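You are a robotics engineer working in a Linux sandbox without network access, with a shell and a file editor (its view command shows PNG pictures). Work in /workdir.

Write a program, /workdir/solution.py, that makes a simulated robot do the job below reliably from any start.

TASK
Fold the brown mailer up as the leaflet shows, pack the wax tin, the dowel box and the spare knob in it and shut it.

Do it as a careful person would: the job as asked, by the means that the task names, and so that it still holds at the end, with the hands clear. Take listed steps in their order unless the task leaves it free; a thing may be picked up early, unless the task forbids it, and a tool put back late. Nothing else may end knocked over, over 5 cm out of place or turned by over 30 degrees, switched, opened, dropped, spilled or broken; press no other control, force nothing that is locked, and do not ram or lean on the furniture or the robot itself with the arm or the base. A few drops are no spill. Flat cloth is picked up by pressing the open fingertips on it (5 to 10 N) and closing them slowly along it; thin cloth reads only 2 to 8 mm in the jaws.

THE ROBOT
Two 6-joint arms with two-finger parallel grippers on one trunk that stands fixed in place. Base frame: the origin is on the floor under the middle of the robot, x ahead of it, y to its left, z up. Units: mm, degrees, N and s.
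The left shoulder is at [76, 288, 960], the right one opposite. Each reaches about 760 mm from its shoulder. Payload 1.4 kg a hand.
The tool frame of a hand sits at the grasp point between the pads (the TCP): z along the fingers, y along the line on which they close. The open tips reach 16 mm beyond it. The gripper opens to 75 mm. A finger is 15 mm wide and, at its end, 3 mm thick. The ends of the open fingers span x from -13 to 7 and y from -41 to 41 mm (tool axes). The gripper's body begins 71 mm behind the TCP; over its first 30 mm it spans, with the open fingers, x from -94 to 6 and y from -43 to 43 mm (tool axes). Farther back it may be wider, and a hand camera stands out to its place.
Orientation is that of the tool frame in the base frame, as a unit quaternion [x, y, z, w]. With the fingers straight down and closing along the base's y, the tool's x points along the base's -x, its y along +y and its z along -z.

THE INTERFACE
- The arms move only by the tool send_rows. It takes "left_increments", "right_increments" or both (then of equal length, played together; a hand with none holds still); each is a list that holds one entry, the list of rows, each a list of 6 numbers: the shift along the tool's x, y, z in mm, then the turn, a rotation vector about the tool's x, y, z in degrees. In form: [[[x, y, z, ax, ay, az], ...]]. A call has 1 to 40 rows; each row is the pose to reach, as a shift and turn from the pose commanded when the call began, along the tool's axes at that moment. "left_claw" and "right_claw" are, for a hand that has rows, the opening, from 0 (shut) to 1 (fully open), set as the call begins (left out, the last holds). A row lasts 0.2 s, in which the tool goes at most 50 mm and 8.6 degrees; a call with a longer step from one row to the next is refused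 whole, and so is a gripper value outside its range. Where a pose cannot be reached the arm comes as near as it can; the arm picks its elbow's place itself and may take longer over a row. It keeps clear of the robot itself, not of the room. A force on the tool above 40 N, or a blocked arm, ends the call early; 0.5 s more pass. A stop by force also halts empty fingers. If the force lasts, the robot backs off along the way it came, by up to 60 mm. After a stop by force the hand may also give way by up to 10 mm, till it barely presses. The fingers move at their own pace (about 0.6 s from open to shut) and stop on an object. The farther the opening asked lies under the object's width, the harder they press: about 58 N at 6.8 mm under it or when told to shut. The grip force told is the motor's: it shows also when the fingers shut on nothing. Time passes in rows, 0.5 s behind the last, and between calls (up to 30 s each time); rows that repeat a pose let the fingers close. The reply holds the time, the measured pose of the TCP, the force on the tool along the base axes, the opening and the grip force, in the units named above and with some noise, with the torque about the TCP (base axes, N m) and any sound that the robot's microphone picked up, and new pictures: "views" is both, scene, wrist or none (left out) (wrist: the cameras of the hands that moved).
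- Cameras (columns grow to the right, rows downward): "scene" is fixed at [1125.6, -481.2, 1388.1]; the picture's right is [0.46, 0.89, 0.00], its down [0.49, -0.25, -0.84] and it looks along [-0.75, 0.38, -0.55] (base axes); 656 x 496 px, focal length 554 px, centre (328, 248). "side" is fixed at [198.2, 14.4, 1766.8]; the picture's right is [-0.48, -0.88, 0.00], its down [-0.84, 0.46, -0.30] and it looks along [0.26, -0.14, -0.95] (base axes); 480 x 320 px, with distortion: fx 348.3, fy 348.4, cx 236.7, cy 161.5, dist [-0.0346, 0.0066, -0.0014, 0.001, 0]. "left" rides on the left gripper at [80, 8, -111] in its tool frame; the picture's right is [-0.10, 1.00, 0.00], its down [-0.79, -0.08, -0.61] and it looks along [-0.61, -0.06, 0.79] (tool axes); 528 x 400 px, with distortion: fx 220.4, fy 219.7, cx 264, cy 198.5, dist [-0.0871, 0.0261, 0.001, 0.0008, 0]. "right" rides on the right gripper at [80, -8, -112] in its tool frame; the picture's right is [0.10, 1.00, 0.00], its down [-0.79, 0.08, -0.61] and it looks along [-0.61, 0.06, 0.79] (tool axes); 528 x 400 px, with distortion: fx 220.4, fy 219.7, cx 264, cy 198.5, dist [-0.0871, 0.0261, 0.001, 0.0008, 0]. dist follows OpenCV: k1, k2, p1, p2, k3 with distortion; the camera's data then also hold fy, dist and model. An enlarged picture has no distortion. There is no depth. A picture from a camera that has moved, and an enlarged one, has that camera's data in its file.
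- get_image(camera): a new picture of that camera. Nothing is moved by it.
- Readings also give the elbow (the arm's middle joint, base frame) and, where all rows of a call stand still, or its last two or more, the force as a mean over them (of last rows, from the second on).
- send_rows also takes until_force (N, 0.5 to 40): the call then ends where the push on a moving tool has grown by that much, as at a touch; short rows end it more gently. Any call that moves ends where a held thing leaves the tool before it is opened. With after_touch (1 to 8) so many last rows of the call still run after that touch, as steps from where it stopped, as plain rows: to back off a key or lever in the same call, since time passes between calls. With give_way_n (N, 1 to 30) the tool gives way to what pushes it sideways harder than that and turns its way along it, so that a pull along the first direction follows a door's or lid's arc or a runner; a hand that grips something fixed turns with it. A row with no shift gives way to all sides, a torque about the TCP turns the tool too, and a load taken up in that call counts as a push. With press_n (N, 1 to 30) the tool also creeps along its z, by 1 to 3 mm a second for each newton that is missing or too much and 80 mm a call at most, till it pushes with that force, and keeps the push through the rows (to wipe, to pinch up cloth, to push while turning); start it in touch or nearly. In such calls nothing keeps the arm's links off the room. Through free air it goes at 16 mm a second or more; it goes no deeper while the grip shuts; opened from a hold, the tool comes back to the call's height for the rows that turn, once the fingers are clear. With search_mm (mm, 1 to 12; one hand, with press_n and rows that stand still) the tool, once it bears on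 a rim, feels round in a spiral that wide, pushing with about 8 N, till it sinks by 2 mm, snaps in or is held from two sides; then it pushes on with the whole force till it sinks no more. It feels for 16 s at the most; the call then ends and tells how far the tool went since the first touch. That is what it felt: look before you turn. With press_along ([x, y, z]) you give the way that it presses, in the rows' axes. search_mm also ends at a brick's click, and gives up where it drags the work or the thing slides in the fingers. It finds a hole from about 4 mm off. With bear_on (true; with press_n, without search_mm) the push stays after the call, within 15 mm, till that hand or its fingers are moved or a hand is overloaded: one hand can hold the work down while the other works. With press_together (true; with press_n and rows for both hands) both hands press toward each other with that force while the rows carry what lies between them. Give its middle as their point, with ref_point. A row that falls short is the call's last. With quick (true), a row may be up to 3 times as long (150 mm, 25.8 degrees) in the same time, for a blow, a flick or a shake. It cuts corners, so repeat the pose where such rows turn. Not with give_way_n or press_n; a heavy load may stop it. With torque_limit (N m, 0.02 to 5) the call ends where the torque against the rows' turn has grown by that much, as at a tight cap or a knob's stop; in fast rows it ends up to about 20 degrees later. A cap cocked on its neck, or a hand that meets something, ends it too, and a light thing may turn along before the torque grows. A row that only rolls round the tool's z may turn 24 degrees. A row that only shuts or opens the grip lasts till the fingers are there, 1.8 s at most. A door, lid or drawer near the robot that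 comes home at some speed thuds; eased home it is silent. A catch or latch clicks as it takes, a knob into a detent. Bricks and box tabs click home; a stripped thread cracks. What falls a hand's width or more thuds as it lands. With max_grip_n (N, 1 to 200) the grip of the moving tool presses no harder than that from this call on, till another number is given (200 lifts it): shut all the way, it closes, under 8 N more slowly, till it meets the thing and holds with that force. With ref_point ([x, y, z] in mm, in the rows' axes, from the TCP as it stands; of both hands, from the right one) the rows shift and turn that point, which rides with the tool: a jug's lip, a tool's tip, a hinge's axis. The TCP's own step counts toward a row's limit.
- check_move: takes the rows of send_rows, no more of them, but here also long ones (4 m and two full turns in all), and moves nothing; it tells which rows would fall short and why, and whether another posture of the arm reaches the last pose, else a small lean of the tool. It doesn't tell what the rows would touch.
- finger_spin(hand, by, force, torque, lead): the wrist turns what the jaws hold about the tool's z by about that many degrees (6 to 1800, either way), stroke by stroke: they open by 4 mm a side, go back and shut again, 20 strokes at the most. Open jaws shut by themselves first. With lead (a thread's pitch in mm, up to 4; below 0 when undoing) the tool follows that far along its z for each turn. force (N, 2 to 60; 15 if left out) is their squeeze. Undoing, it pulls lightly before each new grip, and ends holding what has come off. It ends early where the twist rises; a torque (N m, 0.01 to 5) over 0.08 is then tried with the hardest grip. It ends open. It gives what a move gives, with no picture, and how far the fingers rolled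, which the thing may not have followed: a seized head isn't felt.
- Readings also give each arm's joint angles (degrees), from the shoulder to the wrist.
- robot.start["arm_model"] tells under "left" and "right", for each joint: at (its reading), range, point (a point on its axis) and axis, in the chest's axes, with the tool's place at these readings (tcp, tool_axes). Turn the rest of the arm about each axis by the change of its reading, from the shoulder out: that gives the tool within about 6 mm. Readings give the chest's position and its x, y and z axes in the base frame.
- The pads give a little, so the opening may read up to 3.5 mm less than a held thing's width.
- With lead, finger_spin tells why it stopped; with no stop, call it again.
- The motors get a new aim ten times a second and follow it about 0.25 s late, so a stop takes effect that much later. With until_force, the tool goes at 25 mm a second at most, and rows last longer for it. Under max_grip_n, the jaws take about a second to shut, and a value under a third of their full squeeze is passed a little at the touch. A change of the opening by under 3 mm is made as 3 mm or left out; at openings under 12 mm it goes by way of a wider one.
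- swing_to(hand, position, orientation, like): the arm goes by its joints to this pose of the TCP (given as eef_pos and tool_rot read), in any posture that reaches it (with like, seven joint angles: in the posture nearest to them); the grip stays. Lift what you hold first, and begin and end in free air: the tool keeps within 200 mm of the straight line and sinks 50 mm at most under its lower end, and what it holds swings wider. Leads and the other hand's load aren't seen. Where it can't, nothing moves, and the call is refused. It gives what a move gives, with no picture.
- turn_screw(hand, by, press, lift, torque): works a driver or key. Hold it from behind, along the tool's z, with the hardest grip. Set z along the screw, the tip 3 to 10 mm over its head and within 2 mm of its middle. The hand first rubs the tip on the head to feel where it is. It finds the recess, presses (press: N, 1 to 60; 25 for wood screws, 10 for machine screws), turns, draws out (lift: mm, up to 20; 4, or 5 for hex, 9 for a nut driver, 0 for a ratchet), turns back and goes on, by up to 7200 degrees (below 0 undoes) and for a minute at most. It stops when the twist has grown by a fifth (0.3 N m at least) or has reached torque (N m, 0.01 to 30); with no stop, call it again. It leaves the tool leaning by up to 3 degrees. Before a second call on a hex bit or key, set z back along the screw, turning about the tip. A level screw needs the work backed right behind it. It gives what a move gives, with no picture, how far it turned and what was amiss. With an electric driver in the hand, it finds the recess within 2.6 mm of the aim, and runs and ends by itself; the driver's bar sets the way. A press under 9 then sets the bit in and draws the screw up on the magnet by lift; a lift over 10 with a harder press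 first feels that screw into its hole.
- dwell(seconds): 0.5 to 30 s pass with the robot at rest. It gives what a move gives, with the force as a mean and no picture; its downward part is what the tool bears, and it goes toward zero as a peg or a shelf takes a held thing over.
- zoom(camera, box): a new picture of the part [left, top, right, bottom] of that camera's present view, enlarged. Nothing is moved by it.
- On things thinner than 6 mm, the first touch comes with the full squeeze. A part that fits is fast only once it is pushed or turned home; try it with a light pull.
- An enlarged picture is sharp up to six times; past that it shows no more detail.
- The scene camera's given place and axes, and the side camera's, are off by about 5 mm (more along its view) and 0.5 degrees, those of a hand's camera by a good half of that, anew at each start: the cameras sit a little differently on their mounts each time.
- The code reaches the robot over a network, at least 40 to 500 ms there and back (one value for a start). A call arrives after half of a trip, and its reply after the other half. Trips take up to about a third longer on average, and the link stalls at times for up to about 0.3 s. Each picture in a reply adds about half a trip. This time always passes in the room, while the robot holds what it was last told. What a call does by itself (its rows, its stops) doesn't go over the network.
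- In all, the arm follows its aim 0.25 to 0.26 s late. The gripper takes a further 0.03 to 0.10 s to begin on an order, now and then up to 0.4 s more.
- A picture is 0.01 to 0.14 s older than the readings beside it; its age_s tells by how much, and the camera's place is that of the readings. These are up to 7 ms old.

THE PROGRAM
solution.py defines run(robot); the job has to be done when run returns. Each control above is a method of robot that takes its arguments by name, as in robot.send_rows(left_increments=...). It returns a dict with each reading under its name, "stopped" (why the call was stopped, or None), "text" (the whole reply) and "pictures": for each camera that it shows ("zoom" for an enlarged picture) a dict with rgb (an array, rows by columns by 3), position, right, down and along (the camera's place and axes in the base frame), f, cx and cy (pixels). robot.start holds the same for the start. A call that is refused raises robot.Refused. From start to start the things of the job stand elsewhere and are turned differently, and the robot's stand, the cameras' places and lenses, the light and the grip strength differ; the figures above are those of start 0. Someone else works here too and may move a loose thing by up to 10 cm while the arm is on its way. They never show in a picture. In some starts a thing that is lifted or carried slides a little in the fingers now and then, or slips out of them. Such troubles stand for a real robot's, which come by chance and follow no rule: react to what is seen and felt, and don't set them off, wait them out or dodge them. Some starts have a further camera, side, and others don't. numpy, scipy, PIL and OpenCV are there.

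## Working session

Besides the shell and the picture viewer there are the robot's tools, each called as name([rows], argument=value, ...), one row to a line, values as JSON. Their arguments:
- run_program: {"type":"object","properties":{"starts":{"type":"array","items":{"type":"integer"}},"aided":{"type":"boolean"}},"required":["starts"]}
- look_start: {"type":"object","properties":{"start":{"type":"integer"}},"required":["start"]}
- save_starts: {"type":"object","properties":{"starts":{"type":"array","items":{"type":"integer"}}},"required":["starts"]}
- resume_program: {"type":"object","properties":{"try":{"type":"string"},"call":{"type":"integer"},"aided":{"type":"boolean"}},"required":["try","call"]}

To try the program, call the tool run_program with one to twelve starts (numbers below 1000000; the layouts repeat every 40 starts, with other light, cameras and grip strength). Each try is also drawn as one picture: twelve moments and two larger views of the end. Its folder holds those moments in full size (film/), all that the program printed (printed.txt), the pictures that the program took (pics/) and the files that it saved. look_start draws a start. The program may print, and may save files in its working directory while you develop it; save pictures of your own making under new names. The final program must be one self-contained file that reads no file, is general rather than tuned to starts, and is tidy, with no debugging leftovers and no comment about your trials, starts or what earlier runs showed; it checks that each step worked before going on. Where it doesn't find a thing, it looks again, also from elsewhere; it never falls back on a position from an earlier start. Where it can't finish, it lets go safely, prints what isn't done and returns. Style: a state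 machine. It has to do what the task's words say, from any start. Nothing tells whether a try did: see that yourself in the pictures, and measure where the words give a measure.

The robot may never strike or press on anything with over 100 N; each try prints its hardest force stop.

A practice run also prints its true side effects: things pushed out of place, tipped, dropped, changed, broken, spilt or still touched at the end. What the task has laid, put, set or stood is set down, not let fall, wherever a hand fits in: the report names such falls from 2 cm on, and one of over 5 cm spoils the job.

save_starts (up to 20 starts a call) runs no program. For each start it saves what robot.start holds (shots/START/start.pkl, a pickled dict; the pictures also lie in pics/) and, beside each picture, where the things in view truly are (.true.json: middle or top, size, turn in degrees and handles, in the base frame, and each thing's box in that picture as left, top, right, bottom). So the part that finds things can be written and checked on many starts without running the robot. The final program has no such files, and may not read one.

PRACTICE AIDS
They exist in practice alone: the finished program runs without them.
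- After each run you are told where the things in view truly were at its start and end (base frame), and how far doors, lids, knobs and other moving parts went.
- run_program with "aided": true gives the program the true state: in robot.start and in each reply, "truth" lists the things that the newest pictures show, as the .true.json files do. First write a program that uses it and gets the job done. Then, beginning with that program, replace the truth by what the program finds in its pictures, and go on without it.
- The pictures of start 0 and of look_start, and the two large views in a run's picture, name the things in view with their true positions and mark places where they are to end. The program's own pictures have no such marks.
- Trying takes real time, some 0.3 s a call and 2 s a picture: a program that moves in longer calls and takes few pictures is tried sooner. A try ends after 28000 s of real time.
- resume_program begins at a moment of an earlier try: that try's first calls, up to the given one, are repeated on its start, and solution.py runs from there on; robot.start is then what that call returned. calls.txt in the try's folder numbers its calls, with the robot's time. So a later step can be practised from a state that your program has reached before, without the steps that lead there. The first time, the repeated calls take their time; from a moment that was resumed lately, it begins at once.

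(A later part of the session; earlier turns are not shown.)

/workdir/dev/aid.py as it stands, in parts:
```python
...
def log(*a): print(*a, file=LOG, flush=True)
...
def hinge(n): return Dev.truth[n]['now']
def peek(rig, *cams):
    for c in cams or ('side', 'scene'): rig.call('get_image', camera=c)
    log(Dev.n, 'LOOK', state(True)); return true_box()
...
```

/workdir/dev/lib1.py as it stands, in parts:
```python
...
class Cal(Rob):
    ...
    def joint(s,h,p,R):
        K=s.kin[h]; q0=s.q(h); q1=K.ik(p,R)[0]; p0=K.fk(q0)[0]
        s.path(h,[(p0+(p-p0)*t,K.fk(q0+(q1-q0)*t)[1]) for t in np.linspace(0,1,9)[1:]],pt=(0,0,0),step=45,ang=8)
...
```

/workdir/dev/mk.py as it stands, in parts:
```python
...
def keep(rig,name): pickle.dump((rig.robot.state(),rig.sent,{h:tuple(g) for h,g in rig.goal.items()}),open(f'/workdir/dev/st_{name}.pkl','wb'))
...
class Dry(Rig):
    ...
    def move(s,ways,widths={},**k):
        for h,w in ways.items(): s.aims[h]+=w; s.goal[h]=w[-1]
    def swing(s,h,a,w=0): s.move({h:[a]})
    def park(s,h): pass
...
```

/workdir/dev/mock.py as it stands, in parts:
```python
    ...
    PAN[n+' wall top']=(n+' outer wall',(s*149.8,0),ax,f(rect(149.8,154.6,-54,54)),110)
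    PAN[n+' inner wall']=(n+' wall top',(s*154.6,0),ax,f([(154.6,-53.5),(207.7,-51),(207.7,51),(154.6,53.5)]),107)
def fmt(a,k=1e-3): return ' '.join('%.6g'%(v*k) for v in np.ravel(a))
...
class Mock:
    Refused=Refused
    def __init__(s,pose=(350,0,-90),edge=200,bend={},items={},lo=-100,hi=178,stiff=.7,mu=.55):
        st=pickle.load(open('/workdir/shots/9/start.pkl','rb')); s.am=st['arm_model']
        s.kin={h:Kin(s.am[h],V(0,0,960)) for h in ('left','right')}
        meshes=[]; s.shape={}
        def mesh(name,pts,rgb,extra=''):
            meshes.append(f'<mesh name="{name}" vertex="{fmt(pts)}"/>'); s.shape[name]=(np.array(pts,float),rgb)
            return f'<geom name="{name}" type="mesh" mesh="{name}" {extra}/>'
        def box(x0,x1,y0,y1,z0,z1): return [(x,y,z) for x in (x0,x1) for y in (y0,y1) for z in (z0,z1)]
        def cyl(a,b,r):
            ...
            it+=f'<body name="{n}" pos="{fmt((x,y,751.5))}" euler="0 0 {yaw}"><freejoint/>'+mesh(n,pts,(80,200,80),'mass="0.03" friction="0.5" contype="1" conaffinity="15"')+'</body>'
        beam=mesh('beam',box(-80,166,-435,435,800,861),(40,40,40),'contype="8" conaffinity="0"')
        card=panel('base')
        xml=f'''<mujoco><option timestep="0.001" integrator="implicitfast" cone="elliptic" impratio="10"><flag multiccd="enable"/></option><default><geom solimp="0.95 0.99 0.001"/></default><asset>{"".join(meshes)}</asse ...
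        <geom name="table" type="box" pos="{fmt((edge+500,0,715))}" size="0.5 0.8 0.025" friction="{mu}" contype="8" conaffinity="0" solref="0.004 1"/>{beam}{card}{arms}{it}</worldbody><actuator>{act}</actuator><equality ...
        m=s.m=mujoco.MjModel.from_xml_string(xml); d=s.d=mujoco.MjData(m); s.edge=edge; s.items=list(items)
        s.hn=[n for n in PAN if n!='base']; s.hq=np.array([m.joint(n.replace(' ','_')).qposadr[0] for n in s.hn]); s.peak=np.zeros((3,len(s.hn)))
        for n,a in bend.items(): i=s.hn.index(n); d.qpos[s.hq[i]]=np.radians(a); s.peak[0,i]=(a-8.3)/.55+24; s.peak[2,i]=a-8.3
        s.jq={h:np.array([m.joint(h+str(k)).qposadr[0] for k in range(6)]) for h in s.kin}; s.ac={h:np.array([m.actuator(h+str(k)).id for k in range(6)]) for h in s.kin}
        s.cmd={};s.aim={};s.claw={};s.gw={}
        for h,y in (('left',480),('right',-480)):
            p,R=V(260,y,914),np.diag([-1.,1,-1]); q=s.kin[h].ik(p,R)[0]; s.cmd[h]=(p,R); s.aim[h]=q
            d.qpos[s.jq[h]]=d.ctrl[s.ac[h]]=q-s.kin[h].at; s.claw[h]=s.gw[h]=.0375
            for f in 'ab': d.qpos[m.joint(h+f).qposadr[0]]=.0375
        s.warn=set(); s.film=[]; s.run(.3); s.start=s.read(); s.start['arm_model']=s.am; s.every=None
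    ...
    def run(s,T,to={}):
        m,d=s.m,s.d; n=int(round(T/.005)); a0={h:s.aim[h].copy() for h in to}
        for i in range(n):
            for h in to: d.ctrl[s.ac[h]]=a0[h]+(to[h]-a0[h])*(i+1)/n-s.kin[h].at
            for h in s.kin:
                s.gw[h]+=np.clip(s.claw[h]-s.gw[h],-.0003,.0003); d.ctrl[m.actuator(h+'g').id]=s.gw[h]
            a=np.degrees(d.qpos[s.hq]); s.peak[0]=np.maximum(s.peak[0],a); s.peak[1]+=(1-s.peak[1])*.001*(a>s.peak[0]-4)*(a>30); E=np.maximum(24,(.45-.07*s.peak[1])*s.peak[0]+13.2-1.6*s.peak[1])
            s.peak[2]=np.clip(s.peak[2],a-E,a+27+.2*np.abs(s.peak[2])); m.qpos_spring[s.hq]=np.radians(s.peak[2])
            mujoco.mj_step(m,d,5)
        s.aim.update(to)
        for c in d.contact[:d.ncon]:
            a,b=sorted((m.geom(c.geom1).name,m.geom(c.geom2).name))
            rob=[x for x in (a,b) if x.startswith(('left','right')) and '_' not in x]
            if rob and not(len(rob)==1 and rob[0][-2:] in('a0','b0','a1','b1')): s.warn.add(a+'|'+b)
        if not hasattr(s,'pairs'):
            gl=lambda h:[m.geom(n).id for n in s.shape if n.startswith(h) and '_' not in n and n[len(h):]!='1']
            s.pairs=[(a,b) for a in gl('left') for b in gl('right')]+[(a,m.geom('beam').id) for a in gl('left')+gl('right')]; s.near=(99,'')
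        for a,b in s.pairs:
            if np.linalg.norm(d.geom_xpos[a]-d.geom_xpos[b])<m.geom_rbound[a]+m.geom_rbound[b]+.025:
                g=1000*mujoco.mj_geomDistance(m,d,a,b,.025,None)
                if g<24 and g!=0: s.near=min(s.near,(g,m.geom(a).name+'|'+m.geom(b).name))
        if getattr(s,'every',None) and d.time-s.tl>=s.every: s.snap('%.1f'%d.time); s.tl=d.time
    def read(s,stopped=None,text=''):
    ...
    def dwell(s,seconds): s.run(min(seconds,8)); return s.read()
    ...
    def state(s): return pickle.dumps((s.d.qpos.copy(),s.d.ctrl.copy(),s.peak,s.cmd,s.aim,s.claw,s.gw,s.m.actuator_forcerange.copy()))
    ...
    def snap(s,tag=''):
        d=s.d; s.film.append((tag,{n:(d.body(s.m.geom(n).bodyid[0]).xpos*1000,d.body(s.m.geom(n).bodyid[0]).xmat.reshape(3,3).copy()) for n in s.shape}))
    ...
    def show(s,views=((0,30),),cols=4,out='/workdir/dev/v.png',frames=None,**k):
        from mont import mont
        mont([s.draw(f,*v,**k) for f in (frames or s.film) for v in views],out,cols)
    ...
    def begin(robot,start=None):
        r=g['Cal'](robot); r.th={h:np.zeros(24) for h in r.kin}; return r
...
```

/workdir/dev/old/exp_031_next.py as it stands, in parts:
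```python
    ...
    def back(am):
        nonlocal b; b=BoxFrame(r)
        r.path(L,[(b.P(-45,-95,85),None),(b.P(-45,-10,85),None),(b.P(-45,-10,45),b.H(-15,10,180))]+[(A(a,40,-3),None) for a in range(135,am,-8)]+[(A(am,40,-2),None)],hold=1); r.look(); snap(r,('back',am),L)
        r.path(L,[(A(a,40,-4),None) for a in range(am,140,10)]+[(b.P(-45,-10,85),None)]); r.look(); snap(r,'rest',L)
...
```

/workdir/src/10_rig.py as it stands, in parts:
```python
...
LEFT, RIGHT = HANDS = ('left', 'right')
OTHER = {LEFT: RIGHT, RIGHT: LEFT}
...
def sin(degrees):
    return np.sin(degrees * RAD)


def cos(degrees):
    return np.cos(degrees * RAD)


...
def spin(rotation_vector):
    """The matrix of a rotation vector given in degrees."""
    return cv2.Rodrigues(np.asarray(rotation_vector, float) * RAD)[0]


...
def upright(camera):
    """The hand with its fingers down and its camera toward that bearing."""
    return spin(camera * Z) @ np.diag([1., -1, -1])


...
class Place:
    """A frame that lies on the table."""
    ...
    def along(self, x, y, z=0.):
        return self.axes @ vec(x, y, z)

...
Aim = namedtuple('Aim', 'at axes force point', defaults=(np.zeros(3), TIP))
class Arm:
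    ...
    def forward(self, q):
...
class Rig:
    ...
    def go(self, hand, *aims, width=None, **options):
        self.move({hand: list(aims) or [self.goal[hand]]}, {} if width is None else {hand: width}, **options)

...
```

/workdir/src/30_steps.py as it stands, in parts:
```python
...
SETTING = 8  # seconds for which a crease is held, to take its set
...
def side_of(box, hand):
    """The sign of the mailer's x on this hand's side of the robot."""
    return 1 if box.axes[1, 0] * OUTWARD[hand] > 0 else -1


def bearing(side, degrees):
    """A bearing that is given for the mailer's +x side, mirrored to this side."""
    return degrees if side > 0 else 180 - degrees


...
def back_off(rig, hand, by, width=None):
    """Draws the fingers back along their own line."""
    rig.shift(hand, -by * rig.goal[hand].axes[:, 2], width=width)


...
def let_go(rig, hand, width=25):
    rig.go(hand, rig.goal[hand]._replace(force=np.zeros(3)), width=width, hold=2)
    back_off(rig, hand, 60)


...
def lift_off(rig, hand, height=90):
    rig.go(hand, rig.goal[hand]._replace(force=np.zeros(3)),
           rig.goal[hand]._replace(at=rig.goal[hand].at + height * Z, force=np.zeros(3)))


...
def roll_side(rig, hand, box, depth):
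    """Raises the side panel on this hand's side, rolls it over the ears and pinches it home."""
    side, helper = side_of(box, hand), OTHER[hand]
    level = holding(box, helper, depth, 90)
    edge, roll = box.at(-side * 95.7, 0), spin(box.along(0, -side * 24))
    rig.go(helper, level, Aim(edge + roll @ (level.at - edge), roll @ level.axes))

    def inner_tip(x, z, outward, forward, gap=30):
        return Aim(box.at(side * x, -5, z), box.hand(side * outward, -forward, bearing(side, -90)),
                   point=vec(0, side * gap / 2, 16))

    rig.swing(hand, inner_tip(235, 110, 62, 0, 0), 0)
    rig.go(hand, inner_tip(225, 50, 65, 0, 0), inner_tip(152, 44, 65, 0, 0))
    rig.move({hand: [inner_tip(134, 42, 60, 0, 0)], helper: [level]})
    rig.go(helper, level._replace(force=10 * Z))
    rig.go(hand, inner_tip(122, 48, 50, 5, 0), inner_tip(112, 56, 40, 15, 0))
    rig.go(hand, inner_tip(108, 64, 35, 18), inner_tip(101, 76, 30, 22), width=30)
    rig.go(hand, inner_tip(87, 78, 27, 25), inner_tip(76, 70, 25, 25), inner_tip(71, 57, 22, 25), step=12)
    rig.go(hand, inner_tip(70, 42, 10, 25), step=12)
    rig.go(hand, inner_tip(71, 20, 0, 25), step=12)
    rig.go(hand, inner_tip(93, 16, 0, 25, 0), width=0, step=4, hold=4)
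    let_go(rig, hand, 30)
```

```bash
cd /workdir
python3 - <<'E'
p='src/30_steps.py'; s=open(p).read()
a=s.index("    rig.go(hand, inner_tip(71, 20, 0, 25), step=12)")
s=s[:a]+'''    rig.go(hand, inner_tip(71, 24, 0, 25), step=12)
    rig.go(hand, inner_tip(93, 23, 0, 25, 0), width=0, step=4, hold=3, max_grip_n=22)
    for grip, height in ((12, 18), (8, 14), (5, 10)):
        rig.go(hand, inner_tip(93, height, 0, 25, 0)._replace(force=12 * Z), width=0, step=2, hold=3, max_grip_n=grip)
        if 'click' in rig.reading['text']:
            break
    rig.go(hand, inner_tip(93, height, 0, 25, 0), width=25, hold=2, max_grip_n=200)
    back_off(rig, hand, 70)


# ------------------------------------------------------------------ shutting

def on_lid(box, angle, x, along, inward=0., back=88):
    """A point beside the lid, which is that far on its way from upright to shut."""
    return box.at(x, 56 + 54.1 * cos(back) - along * sin(angle) - inward * cos(angle),
                  .8 + 54.1 * sin(back) + along * cos(angle) - inward * sin(angle))


def crease_wings(rig, box, lid):
    """Each hand pinches a wing and turns it forward."""

    def on_wing(hand, angle, tilt=0., reach=26):
        side = side_of(box, hand)
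        return Aim(on_lid(box, tilt, side * (87.4 + reach * cos(angle)), 68, reach * sin(angle)),
                   box.axes @ spin(tilt * X) @ box.axes.T @ box.hand(0, 0, 0) @ upright(0)
                   @ spin(-side * angle * Z) @ spin(side * 52 * Y) @ upright(bearing(side, 0)), min(angle / 10, 3) * Z)

    for hand in HANDS:
        rig.swing(hand, on_wing(hand, 0, lid, 95), 60)
    rig.move({hand: [on_wing(hand, 0, lid)] for hand in HANDS})
    rig.move({hand: [on_wing(hand, 0, lid)] for hand in HANDS}, dict.fromkeys(HANDS, 0), hold=3)
    rig.move({hand: [on_wing(hand, angle) for angle in np.linspace(0, 92, 8)] for hand in HANDS})
    rig.dwell(SETTING)
    rig.move({hand: [on_wing(hand, angle) for angle in (80, 65, 52)] for hand in HANDS})
    rig.move({hand: [on_wing(hand, 52)._replace(force=np.zeros(3))] for hand in HANDS}, dict.fromkeys(HANDS, 30), hold=2)
    rig.move({hand: [on_wing(hand, 52, reach=100)._replace(force=np.zeros(3))] for hand in HANDS})


def crease_tuck(rig, hand, box, lid):
    """Pinches the tuck flap and turns it forward, while the lid is leaned back."""
    side = side_of(box, hand)

    def on_tuck(tilt, lean, reach=24, press=0.):
        return Aim(on_lid(box, tilt, side * 35, 109.5, back=85) + box.along(0, -reach * sin(lean), reach * cos(lean)),
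                   box.hand(0, -lean, bearing(side, 0)), press * Z)

    rig.swing(hand, on_tuck(lid, 10, 90), 60)
    rig.go(hand, on_tuck(lid, 10))
    rig.grip(hand, 0)
    rig.go(hand, *[on_tuck(-lean / 5, lean, press=6) for lean in np.linspace(15, 95, 7)])
    rig.dwell(SETTING)
    rig.go(hand, *[on_tuck(tilt, lean, press=4) for tilt, lean in ((-10, 85), (0, 75), (0, 65))])
    let_go(rig, hand, 40)


def lower_lid(rig, box, lid, wings):
    """A fingertip of each hand turns its wing in and draws the lid down by it, till the wings are in."""

    def on_wing(hand, angle, tilt, gap=7., sink=0.):
        side = side_of(box, hand)
        at = on_lid(box, tilt, side * (87.4 + 27 * cos(angle) + gap * sin(angle)), 76, 27 * sin(angle) - gap * cos(angle))
        return Aim(at - sink * Z, box.hand(side * 55, -15, bearing(side, 0)))

    for hand in HANDS:
        first = on_wing(hand, wings[hand], lid, 45)
        rig.swing(hand, first._replace(at=first.at + box.along(side_of(box, hand) * 30, 0, 20)), 0)
    rig.move({hand: [on_wing(hand, wings[hand], lid, 25), on_wing(hand, 60, 0), on_wing(hand, 80, 0, 6), on_wing(hand, 102, 3, 5)]
              for hand in HANDS}, step=15)
    rig.move({hand: [on_wing(hand, 102, tilt, 5, tilt / 12) for tilt in np.linspace(10, 58, 6)] for hand in HANDS}, step=12, hold=1)
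    rig.move({hand: [on_wing(hand, 90, 58, 60, -10)] for hand in HANDS})


def tuck_in(rig, hand, box, lid, tuck):
    """One hand turns the tuck flap in behind the front wall while the other presses the lid down."""
    side, helper = side_of(box, hand), OTHER[hand]

    def on_tuck(tilt, angle, gap=4., reach=32):
        return Aim(on_lid(box, tilt, side * 25, 109.5 + reach * cos(angle) + gap * sin(angle), reach * sin(angle) - gap * cos(angle)),
                   box.hand(side * 15, -50, bearing(side, 0)))

    def on_top(tilt, along=50, gap=2., press=0.):
        return Aim(on_lid(box, tilt, -side * 45, along, -gap), box.hand(-side * 30, -5, bearing(-side, 0)), press * Z)

    rig.swing(helper, on_top(lid, gap=50), 0)
    rig.swing(hand, on_tuck(lid, tuck, 50), 0)
    rig.move({hand: [on_tuck(lid, tuck, 12), on_tuck(52, 75)], helper: [on_top(lid, gap=10), on_top(52)]})
    rig.move({hand: [on_tuck(53, 95), on_tuck(55, 116)], helper: [on_top(53), on_top(56)]}, step=10)
    rig.move({hand: [on_tuck(62, 116), on_tuck(70, 112, reach=24)], helper: [on_top(63), on_top(73)]}, step=8, hold=1)
    back_off(rig, hand, 70)
    rig.go(helper, on_top(82), on_top(88), on_top(88, gap=20), on_top(88, 92, 20), on_top(90, 92), on_top(90, 92, press=15), step=15, hold=3)
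    lift_off(rig, helper)
'''
s=s.replace("""box.axes @ spin(tilt * X) @ box.axes.T @ box.hand(0, 0, 0) @ upright(0)
                   @ spin(-side * angle * Z) @ spin(side * 52 * Y)""","""box.axes @ spin(tilt * X) @ spin(-side * angle * Z) @ spin(side * 52 * Y)""")
open(p,'w').write(s)
p='dev/mock.py'; s=open(p).read()
s=s.replace("; m.qpos_spring[s.hq]=np.radians(s.peak[2])","; s.peak[2,s.fixed]=90; m.qpos_spring[s.hq]=np.radians(s.peak[2])")
s=s.replace("        s.jq={h:","""        s.fixed=[s.hn.index(f'{a} {b}') for a in latched for b in ('outer wall','wall top','inner wall')]
        for i in s.fixed: d.qpos[s.hq[i]]=np.pi/2; j=m.joint(s.hn[i].replace(' ','_')); j.stiffness=4; m.dof_damping[j.dofadr]=.02
        s.jq={h:""")
s=s.replace("stiff=.7,mu=.55):","stiff=.7,mu=.55,latched=()):")
s=s.replace("[(154.6,-53.5),(207.7,-51),(207.7,51),(154.6,53.5)]","[(154.6,-53.5),(207.5,-51),(207.5,51),(154.6,53.5)]")
open(p,'w').write(s)
E
cat > dev/m5.py <<'E'
from mk import *
def made(**k):
    b=Place(395,0,-90); it={n:(*b.at(x,-3)[:2],0) for n,x in (('wax tin',-48),('dowel box',7),('spare knob',54))}
    robot=Mock((395,0,-90),edge=160,bend={'front wall':88,'back wall':86,**{f'{a} {b} ear':90 for a in HANDS for b in ('front','back')}},latched=HANDS,items=it,**k)
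    return robot,begin(robot)
if __name__=='__main__':
  robot,rig=made(); state()
  try:
    box=peek(rig); crease_wings(rig,box,hinge('back wall')+hinge('lid')-90); rig.park(LEFT); rig.park(RIGHT)
    box=peek(rig); crease_tuck(rig,RIGHT,box,hinge('back wall')+hinge('lid')-90); rig.park(RIGHT); box=peek(rig); keep(rig,'flaps')
    lower_lid(rig,box,hinge('back wall')+hinge('lid')-90,{h:hinge(h+' lid wing') for h in HANDS}); box=peek(rig)
    tuck_in(rig,RIGHT,box,hinge('back wall')+hinge('lid')-90,hinge('tuck flap')); rig.dwell(3); peek(rig); log(robot.d.time)
  finally: robot.snap(); robot.show(((-60,20),),5,frames=robot.film[-25:],scale=.7,W=310,H=250)
E
cd dev; time python3 m5.py 2>&1 | cut -c1-200
```

```text
2 LOOK 395,0,740,-89 fw=88 bw=84 rfe=90 rbe=90 row=90 rwt=90 riw=90 lfe=90 lbe=90 low=90 lwt=90 liw=90
5 crease_win.move l w60 e[0 0 0] F[2 1 0] r w60 e[0 0 0] F[ 2 -1  0] 395,0,740,-90
6 crease_win.move l w1 e[1 0 0] F[2 0 0] r w1 e[2 0 0] F[0 0 0] 394,0,740,-89
7 crease_win.move l w1 e[-3  0 -3] F[-1  2  2] r w1 e[-3  0 -3] F[-1 -1  2] 394,0,740,-89 lid=7 rlw=92 llw=91
9 crease_win.move l w1 e[-3  1 -3] F[-2 -3  1] r w1 e[-2 -1 -3] F[-1  2  2] 394,0,740,-89 bw=89 lid=2 rlw=52 llw=51
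10 crease_win.move l w30 e[0 0 0] F[0 0 0] r w30 e[0 0 0] F[0 0 0] 394,0,740,-89 bw=85
11 crease_win.move l w30 e[0 0 0] F[ 2 -2 -1] r w30 e[0 0 0] F[ 2  2 -1] 394,0,740,-89
15 LOOK 394,0,740,-89 fw=87 bw=84 lid=2 rfe=90 rbe=90 rlw=51 row=90 rwt=90 riw=90 lfe=90 lbe=90 llw=51 low=90 lwt=90 liw=90
Traceback (most recent call last):
  File "/workdir/dev/m5.py", line 10, in <module>
    box=peek(rig); crease_tuck(rig,RIGHT,box,hinge('back wall')+hinge('lid')-90); rig.park(RIGHT); box=peek(rig); keep(rig,'flaps')
                   ~~~~~~~~~~~^^^^^^^^^^^^^^^^^^^^^^^^^^^^^^^^^^^^^^^^^^^^^^^^^^
  File "all", line 615, in crease_tuck
  File "all", line 221, in swing
  File "all", line 160, in command
mk.Trouble: a hand cannot reach [ 444.  -35. 1008.]
real	0m8.638s
user	0m8.401s
sys	0m0.184s
```

View /workdir/dev/v.png

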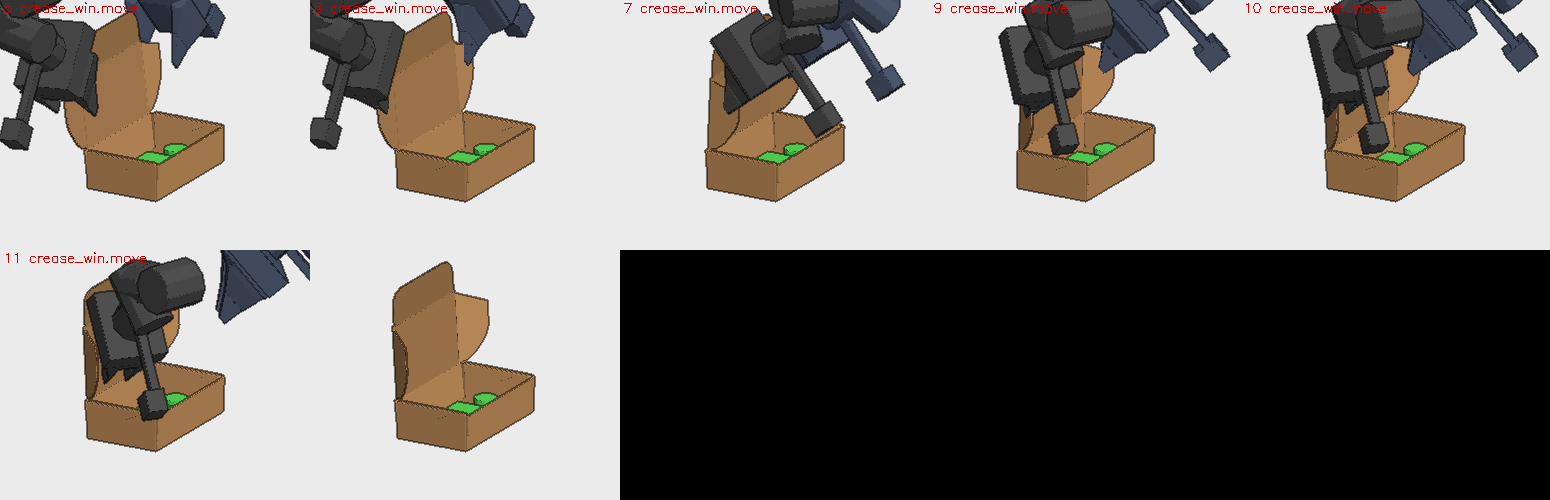

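```bash
cd /workdir; ls; ls src dev runs | head -120; wc -l src/*.py dev/*.py
```

```text
dev
pics
runs
shots
solution.py
src
start0
dev:
aid.py
cal9.pkl
cal9b.pkl
cl.py
exp.py
flat.py
geo.py
kin.py
last.sh
lib0.py
lib1.py
m0.png
m1.py
m16.png
m2.py
m24.png
m3.py
m32.png
m4.py
m5.py
m8.png
mk.py
mk.sh
mock.py
mont.py
old
ortho.py
ov.py
st.py
st_ears.pkl
st_sides.pkl
st_walls.pkl
survey.py
t1.py
t2.py
t3.py
t4.py
t5.py
t6.py
t7.py
t8.py
t9.py
theta9.pkl
v.png
v2.png

runs:
003_start2
004_start35
005_start20
006_start20
007_start20
008_start12
009_start3
010_start20
011_start3
012_start3
013_start3
014_start9
015_start9
016_start9
017_start9
018_start9
019_start9
020_start9
021_start9
022_start9
023_start9
024_start9
025_start9
026_start9
027_start9
028_start9
029_start9
030_start9
031_start9
032_start9
033_start9
034_start9
035_start9
036_start9
037_start9
038_start9
039_start9
040_start9
041_start9
042_start9
043_start9
044_start9
045_start9
046_start9
047_start9

src:
10_rig.py
30_steps.py
  294 src/10_rig.py
  365 src/30_steps.py
   74 dev/aid.py
   55 dev/cl.py
   12 dev/exp.py
   72 dev/flat.py
   14 dev/geo.py
   24 dev/kin.py
  115 dev/lib0.py
   93 dev/lib1.py
   11 dev/m1.py
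   11 dev/m2.py
    7 dev/m3.py
    7 dev/m4.py
   13 dev/m5.py
   22 dev/mk.py
  186 dev/mock.py
   13 dev/mont.py
   24 dev/ortho.py
   30 dev/ov.py
    8 dev/st.py
   12 dev/survey.py
   14 dev/t1.py
   21 dev/t2.py
   11 dev/t3.py
   14 dev/t4.py
   25 dev/t5.py
   19 dev/t6.py
   32 dev/t7.py
    5 dev/t8.py
    8 dev/t9.py
 1611 total
```

```bash
cd /workdir; cat src/10_rig.py
```

```text
"""Folds a roll-end mailer from its flat blank, packs three things in it and shuts it.

Lengths are in mm, angles in degrees and forces in N. The mailer's own frame has its
origin under the middle of the base, y toward the lid and z up.
"""
from collections import namedtuple

import cv2
import numpy as np
from scipy.spatial.transform import Rotation

X, Y, Z = np.eye(3)
RAD = np.pi / 180
LEFT, RIGHT = HANDS = ('left', 'right')
OTHER = {LEFT: RIGHT, RIGHT: LEFT}
OUTWARD = {LEFT: 1, RIGHT: -1}


class Trouble(Exception):
    """A step did not come out as it should."""


# ------------------------------------------------------------------ geometry

def vec(*parts):
    return np.array(parts, float)


def unit(v):
    return np.asarray(v, float) / np.linalg.norm(v)


def sin(degrees):
    return np.sin(degrees * RAD)


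def cos(degrees):
    return np.cos(degrees * RAD)


def wrap(degrees):
    return (degrees + 180) % 360 - 180


def skew(v):
    return np.array([[0, -v[2], v[1]], [v[2], 0, -v[0]], [-v[1], v[0], 0]], float)


def spin(rotation_vector):
    """The matrix of a rotation vector given in degrees."""
    return cv2.Rodrigues(np.asarray(rotation_vector, float) * RAD)[0]


def turn_of(matrix):
    return Rotation.from_matrix(matrix).as_rotvec(degrees=True)


def upright(camera):
    """The hand with its fingers down and its camera toward that bearing."""
    return spin(camera * Z) @ np.diag([1., -1, -1])


def blend(a, b, share):
    return a[0] + (b[0] - a[0]) * share, a[1] @ spin(turn_of(a[1].T @ b[1]) * share)


class Place:
    """A frame that lies on the table."""

    def __init__(self, x, y, yaw, z=740.):
        self.origin, self.yaw, self.axes = vec(x, y, z), yaw, spin(yaw * Z)

    def at(self, x, y, z=0.):
        return self.origin + self.axes @ vec(x, y, z)

    def along(self, x, y, z=0.):
        return self.axes @ vec(x, y, z)

    def local(self, points):
        return (points - self.origin) @ self.axes

    def hand(self, lean_x, lean_y, camera):
        """A hand that leans toward x, then toward y, with its camera toward that bearing."""
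        return self.axes @ spin(-lean_y * X) @ spin(lean_x * Y) @ upright(camera)


# ------------------------------------------------------------------ the arms

TIP = vec(0, 0, 16)
OPEN = 75.
JOINTS = [0, 1, 3, 4, 5, 6]
STIFFNESS = vec(450, 400, 400, 11, 11, 11)  # N m per radian
ERRORS = 24  # joint zeros, arm mount, sag by joint, camera mount; six of each

# Where a point of the hand is to be, and the force that the hand is to meet there.
Aim = namedtuple('Aim', 'at axes force point', defaults=(np.zeros(3), TIP))


class Arm:
    """One arm's kinematics, and how far the real arm lies from what its motors read."""

    def __init__(self, model, chest):
        self.home = vec(*model['at'])[JOINTS] * RAD
        self.limits = np.array(model['range'])[JOINTS] * RAD
        self.pivots = np.array(model['point'])[JOINTS] + chest
        self.shafts = np.array([unit(model['axis'][k]) for k in JOINTS])
        self.skews = [skew(shaft) for shaft in self.shafts]
        self.tcp = vec(*model['tcp']) + chest
        self.tool = Rotation.from_matrix(np.array(model['tool_axes']).T).as_matrix()
        self.errors = np.zeros(ERRORS)

    def forward(self, q):
        axes, shift = np.eye(3), np.zeros(3)
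        pivots, shafts = np.zeros((2, 6, 3))
        for k, (angle, cross) in enumerate(zip(q - self.home, self.skews)):
            pivots[k], shafts[k] = axes @ self.pivots[k] + shift, axes @ self.shafts[k]
            axes = axes + axes @ (np.sin(angle) * cross + (1 - np.cos(angle)) * cross @ cross)
            shift = pivots[k] - axes @ self.pivots[k]
        tcp = axes @ self.tcp + shift
        return tcp, axes @ self.tool, np.vstack([np.cross(shafts, tcp - pivots).T, shafts.T]), pivots

    def inverse(self, tcp, axes, q=None):
        """The joint angles for a pose, and the degrees that are left to the nearest limit."""
        if q is None:
            wrist = tcp + axes @ vec(-44, 0, -166) - self.pivots[0]
            bearing = np.arctan2(wrist[1], wrist[0]) / RAD
            roll = wrap(np.arctan2(axes[1, 0], axes[0, 0]) / RAD - bearing - 180)
            q = vec(bearing * self.shafts[0, 2], 30, 90, 55, 90, roll * self.shafts[5, 2]) * RAD
        for _ in range(40):
            now, now_axes, jacobian, _ = self.forward(q)
            miss = np.r_[tcp - now, 200 * RAD * turn_of(axes @ now_axes.T)]
            if np.abs(miss).max() < .02:
                return q, min((q - self.limits[:, 0]).min(), (self.limits[:, 1] - q).min()) / RAD
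            jacobian[3:] *= 200
            change = np.linalg.solve(jacobian.T @ jacobian + 4 * np.eye(6), jacobian.T @ miss)
            q = q + change * min(1, .5 / np.abs(change).max())
        return q, -99.

    def sensitivity(self, q):
        """How the TCP shifts and turns with each of the arm's own errors."""
        tcp, axes, jacobian, pivots = self.forward(q)
        joints = np.vstack([jacobian[:3] * RAD, jacobian[3:]])
        mount = np.eye(6)
        mount[:3, 3:] = -skew(tcp - self.pivots[0]) * RAD
        weight = tcp + axes @ vec(-30, 0, -110)
        load = (jacobian[3:].T * np.cross(weight - pivots, -Z)).sum(1) / 100
        return np.hstack([joints, mount, joints * load])

    def error(self, q):
        error = self.sensitivity(q) @ self.errors[:18]
        return error[:3], spin(error[3:])

    def command(self, tcp, axes, force, moment, q):
        """The pose to ask for, so that the hand truly comes to this one against that load."""
        q, _ = self.inverse(tcp, axes, q)
        shift, twist = self.error(q)
        tcp, axes = tcp - shift, twist.T @ axes
        q, margin = self.inverse(tcp, axes, q)
        if margin < 0:
            raise Trouble(f'a hand cannot reach {tcp.round()}')
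        if force.any():
            give = self.forward(q)[2].T @ np.r_[force, moment] / 1000 / STIFFNESS
            tcp, axes = self.forward(q - give)[:2]
        return tcp, axes, q


class Rig:
    """The robot, moved and read in true poses."""

    def __init__(self, robot):
        self.robot, self.reading = robot, robot.start
        chest = vec(*robot.start['chest position'])
        self.arms = {hand: Arm(robot.start['arm_model'][hand], chest) for hand in HANDS}
        self.sent, self.goal = {}, {}
        for hand in HANDS:
            self.settle(hand)

    def call(self, control, **arguments):
        reply = getattr(self.robot, control)(**arguments)
        if 'left_eef_pos' in reply:
            self.reading = reply
        return reply

    def joints(self, hand):
        return vec(*self.reading[hand + '_joint angles'])[JOINTS] * RAD

    def width(self, hand):
        return self.reading[hand + '_gripper_width']

    def force(self, hand):
        return vec(*self.reading[hand + '_force'])

    def read_pose(self, hand):
        return (vec(*self.reading[hand + '_eef_pos']),
                Rotation.from_quat(self.reading[hand + '_tool_rot']).as_matrix())

    def pose(self, hand):
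        tcp, axes = self.read_pose(hand)
        shift, twist = self.arms[hand].error(self.joints(hand))
        return tcp + shift, twist @ axes

    def here(self, hand, point=TIP):
        tcp, axes = self.pose(hand)
        return Aim(tcp + axes @ point, axes, point=point)

    def settle(self, hand):
        """Takes the measured pose as the commanded one, as the robot does after a stop."""
        self.sent[hand], self.goal[hand] = self.read_pose(hand), self.here(hand)

    def reaches(self, hand, aims):
        """The least margin to a joint's limit over these aims."""
        q, least = None, 180
        for aim in aims:
            q, margin = self.arms[hand].inverse(aim.at - aim.axes @ aim.point, aim.axes, q)
            least = min(least, margin)
        return least

    def swing(self, hand, aim, width=None):
        """Goes to the aim through free air, by the joints."""
        arm, none = self.arms[hand], np.zeros(3)
        tcp, axes, q = arm.command(aim.at - aim.axes @ aim.point, aim.axes, none, none, None)
        start, q0 = self.here(hand, aim.point).at, self.joints(hand)
        way = []
        for share in np.linspace(0, 1, 11)[1:]:
            way.append(Aim(start + (aim.at - start) * share, arm.forward(q0 + (q - q0) * share)[1], point=aim.point))
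        self.go(hand, *way[:-1], aim, width=width, step=45, turn=8)

    def move(self, ways, widths={}, step=30, turn=6, hold=0, **options):
        """Leads each hand through its aims, both in step, and sets the jaws as it begins."""
        legs = max(map(len, ways.values()))
        ways = {hand: [self.goal[hand]] + way + way[-1:] * (legs - len(way)) for hand, way in ways.items()}
        rows = {hand: [self.sent[hand]] for hand in ways}
        q = {hand: self.joints(hand) for hand in ways}
        for leg in range(legs):
            ends, count = {}, 1
            for hand, way in ways.items():
                a, b = way[leg:leg + 2]
                start = a.at + a.axes @ (b.point - a.point)
                ends[hand] = (start, a.axes), (b.at, b.axes)
                count = max(count, np.linalg.norm(b.at - start) / step,
                            np.linalg.norm(turn_of(a.axes.T @ b.axes)) / turn)
            for share in np.linspace(0, 1, int(np.ceil(count)) + 1)[1:]:
                poses = {}
                for hand, way in ways.items():
                    a, b = way[leg:leg + 2]
                    at, axes = blend(*ends[hand], share)
                    force, lever = a.force + (b.force - a.force) * share, axes @ b.point
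                    *poses[hand], q[hand] = self.arms[hand].command(
                        at - lever, axes, force, np.cross(lever, force), q[hand])
                self.append_rows(rows, poses)
        for hand, way in ways.items():
            self.goal[hand] = way[-1]
            rows[hand] = rows[hand][1:] + rows[hand][-1:] * hold
        options.update({hand + '_claw': float(np.clip(width / OPEN, 0, 1)) for hand, width in widths.items()})
        self.play(rows, options)

    @staticmethod
    def append_rows(rows, poses):
        """Adds a pose for each hand, in as many rows as the longest step takes."""
        last = {hand: rows[hand][-1] for hand in poses}
        count = max(max(np.linalg.norm(pose[0] - last[hand][0]) / 48,
                        np.linalg.norm(turn_of(last[hand][1].T @ pose[1])) / 8.3) for hand, pose in poses.items())
        for share in np.linspace(0, 1, int(count) + 2)[1:]:
            for hand, pose in poses.items():
                rows[hand].append(blend(last[hand], pose, share))

    def play(self, rows, options):
        for first in range(0, max(map(len, rows.values())), 40):
            for hand, poses in rows.items():
                tcp, axes = self.sent[hand]
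                options[hand + '_increments'] = [[np.r_[(at - tcp) @ axes, turn_of(axes.T @ to)].tolist()
                                                  for at, to in poses[first:first + 40]]]
                self.sent[hand] = poses[first:first + 40][-1]
            reply = self.call('send_rows', **options)
            short = not reply['stopped'] and ('out of reach' in reply['text'] or 'passed its limit' in reply['text'])
            if short or reply['stopped']:
                for hand in rows:
                    self.settle(hand)
                raise Trouble('a move fell short' if short else f'a move was stopped ({reply["stopped"]})')

    def go(self, hand, *aims, width=None, **options):
        self.move({hand: list(aims) or [self.goal[hand]]}, {} if width is None else {hand: width}, **options)

    def grip(self, hand, width, force=200, hold=3):
        self.go(hand, width=width, hold=hold, max_grip_n=force)

    def dwell(self, seconds):
        self.call('dwell', seconds=seconds)

    def shift(self, hand, by, **options):
        self.go(hand, self.goal[hand]._replace(at=self.goal[hand].at + by, force=np.zeros(3)), **options)

    def park(self, hand):
        self.swing(hand, Aim(vec(260, 470 * OUTWARD[hand], 930), upright(180)))
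```

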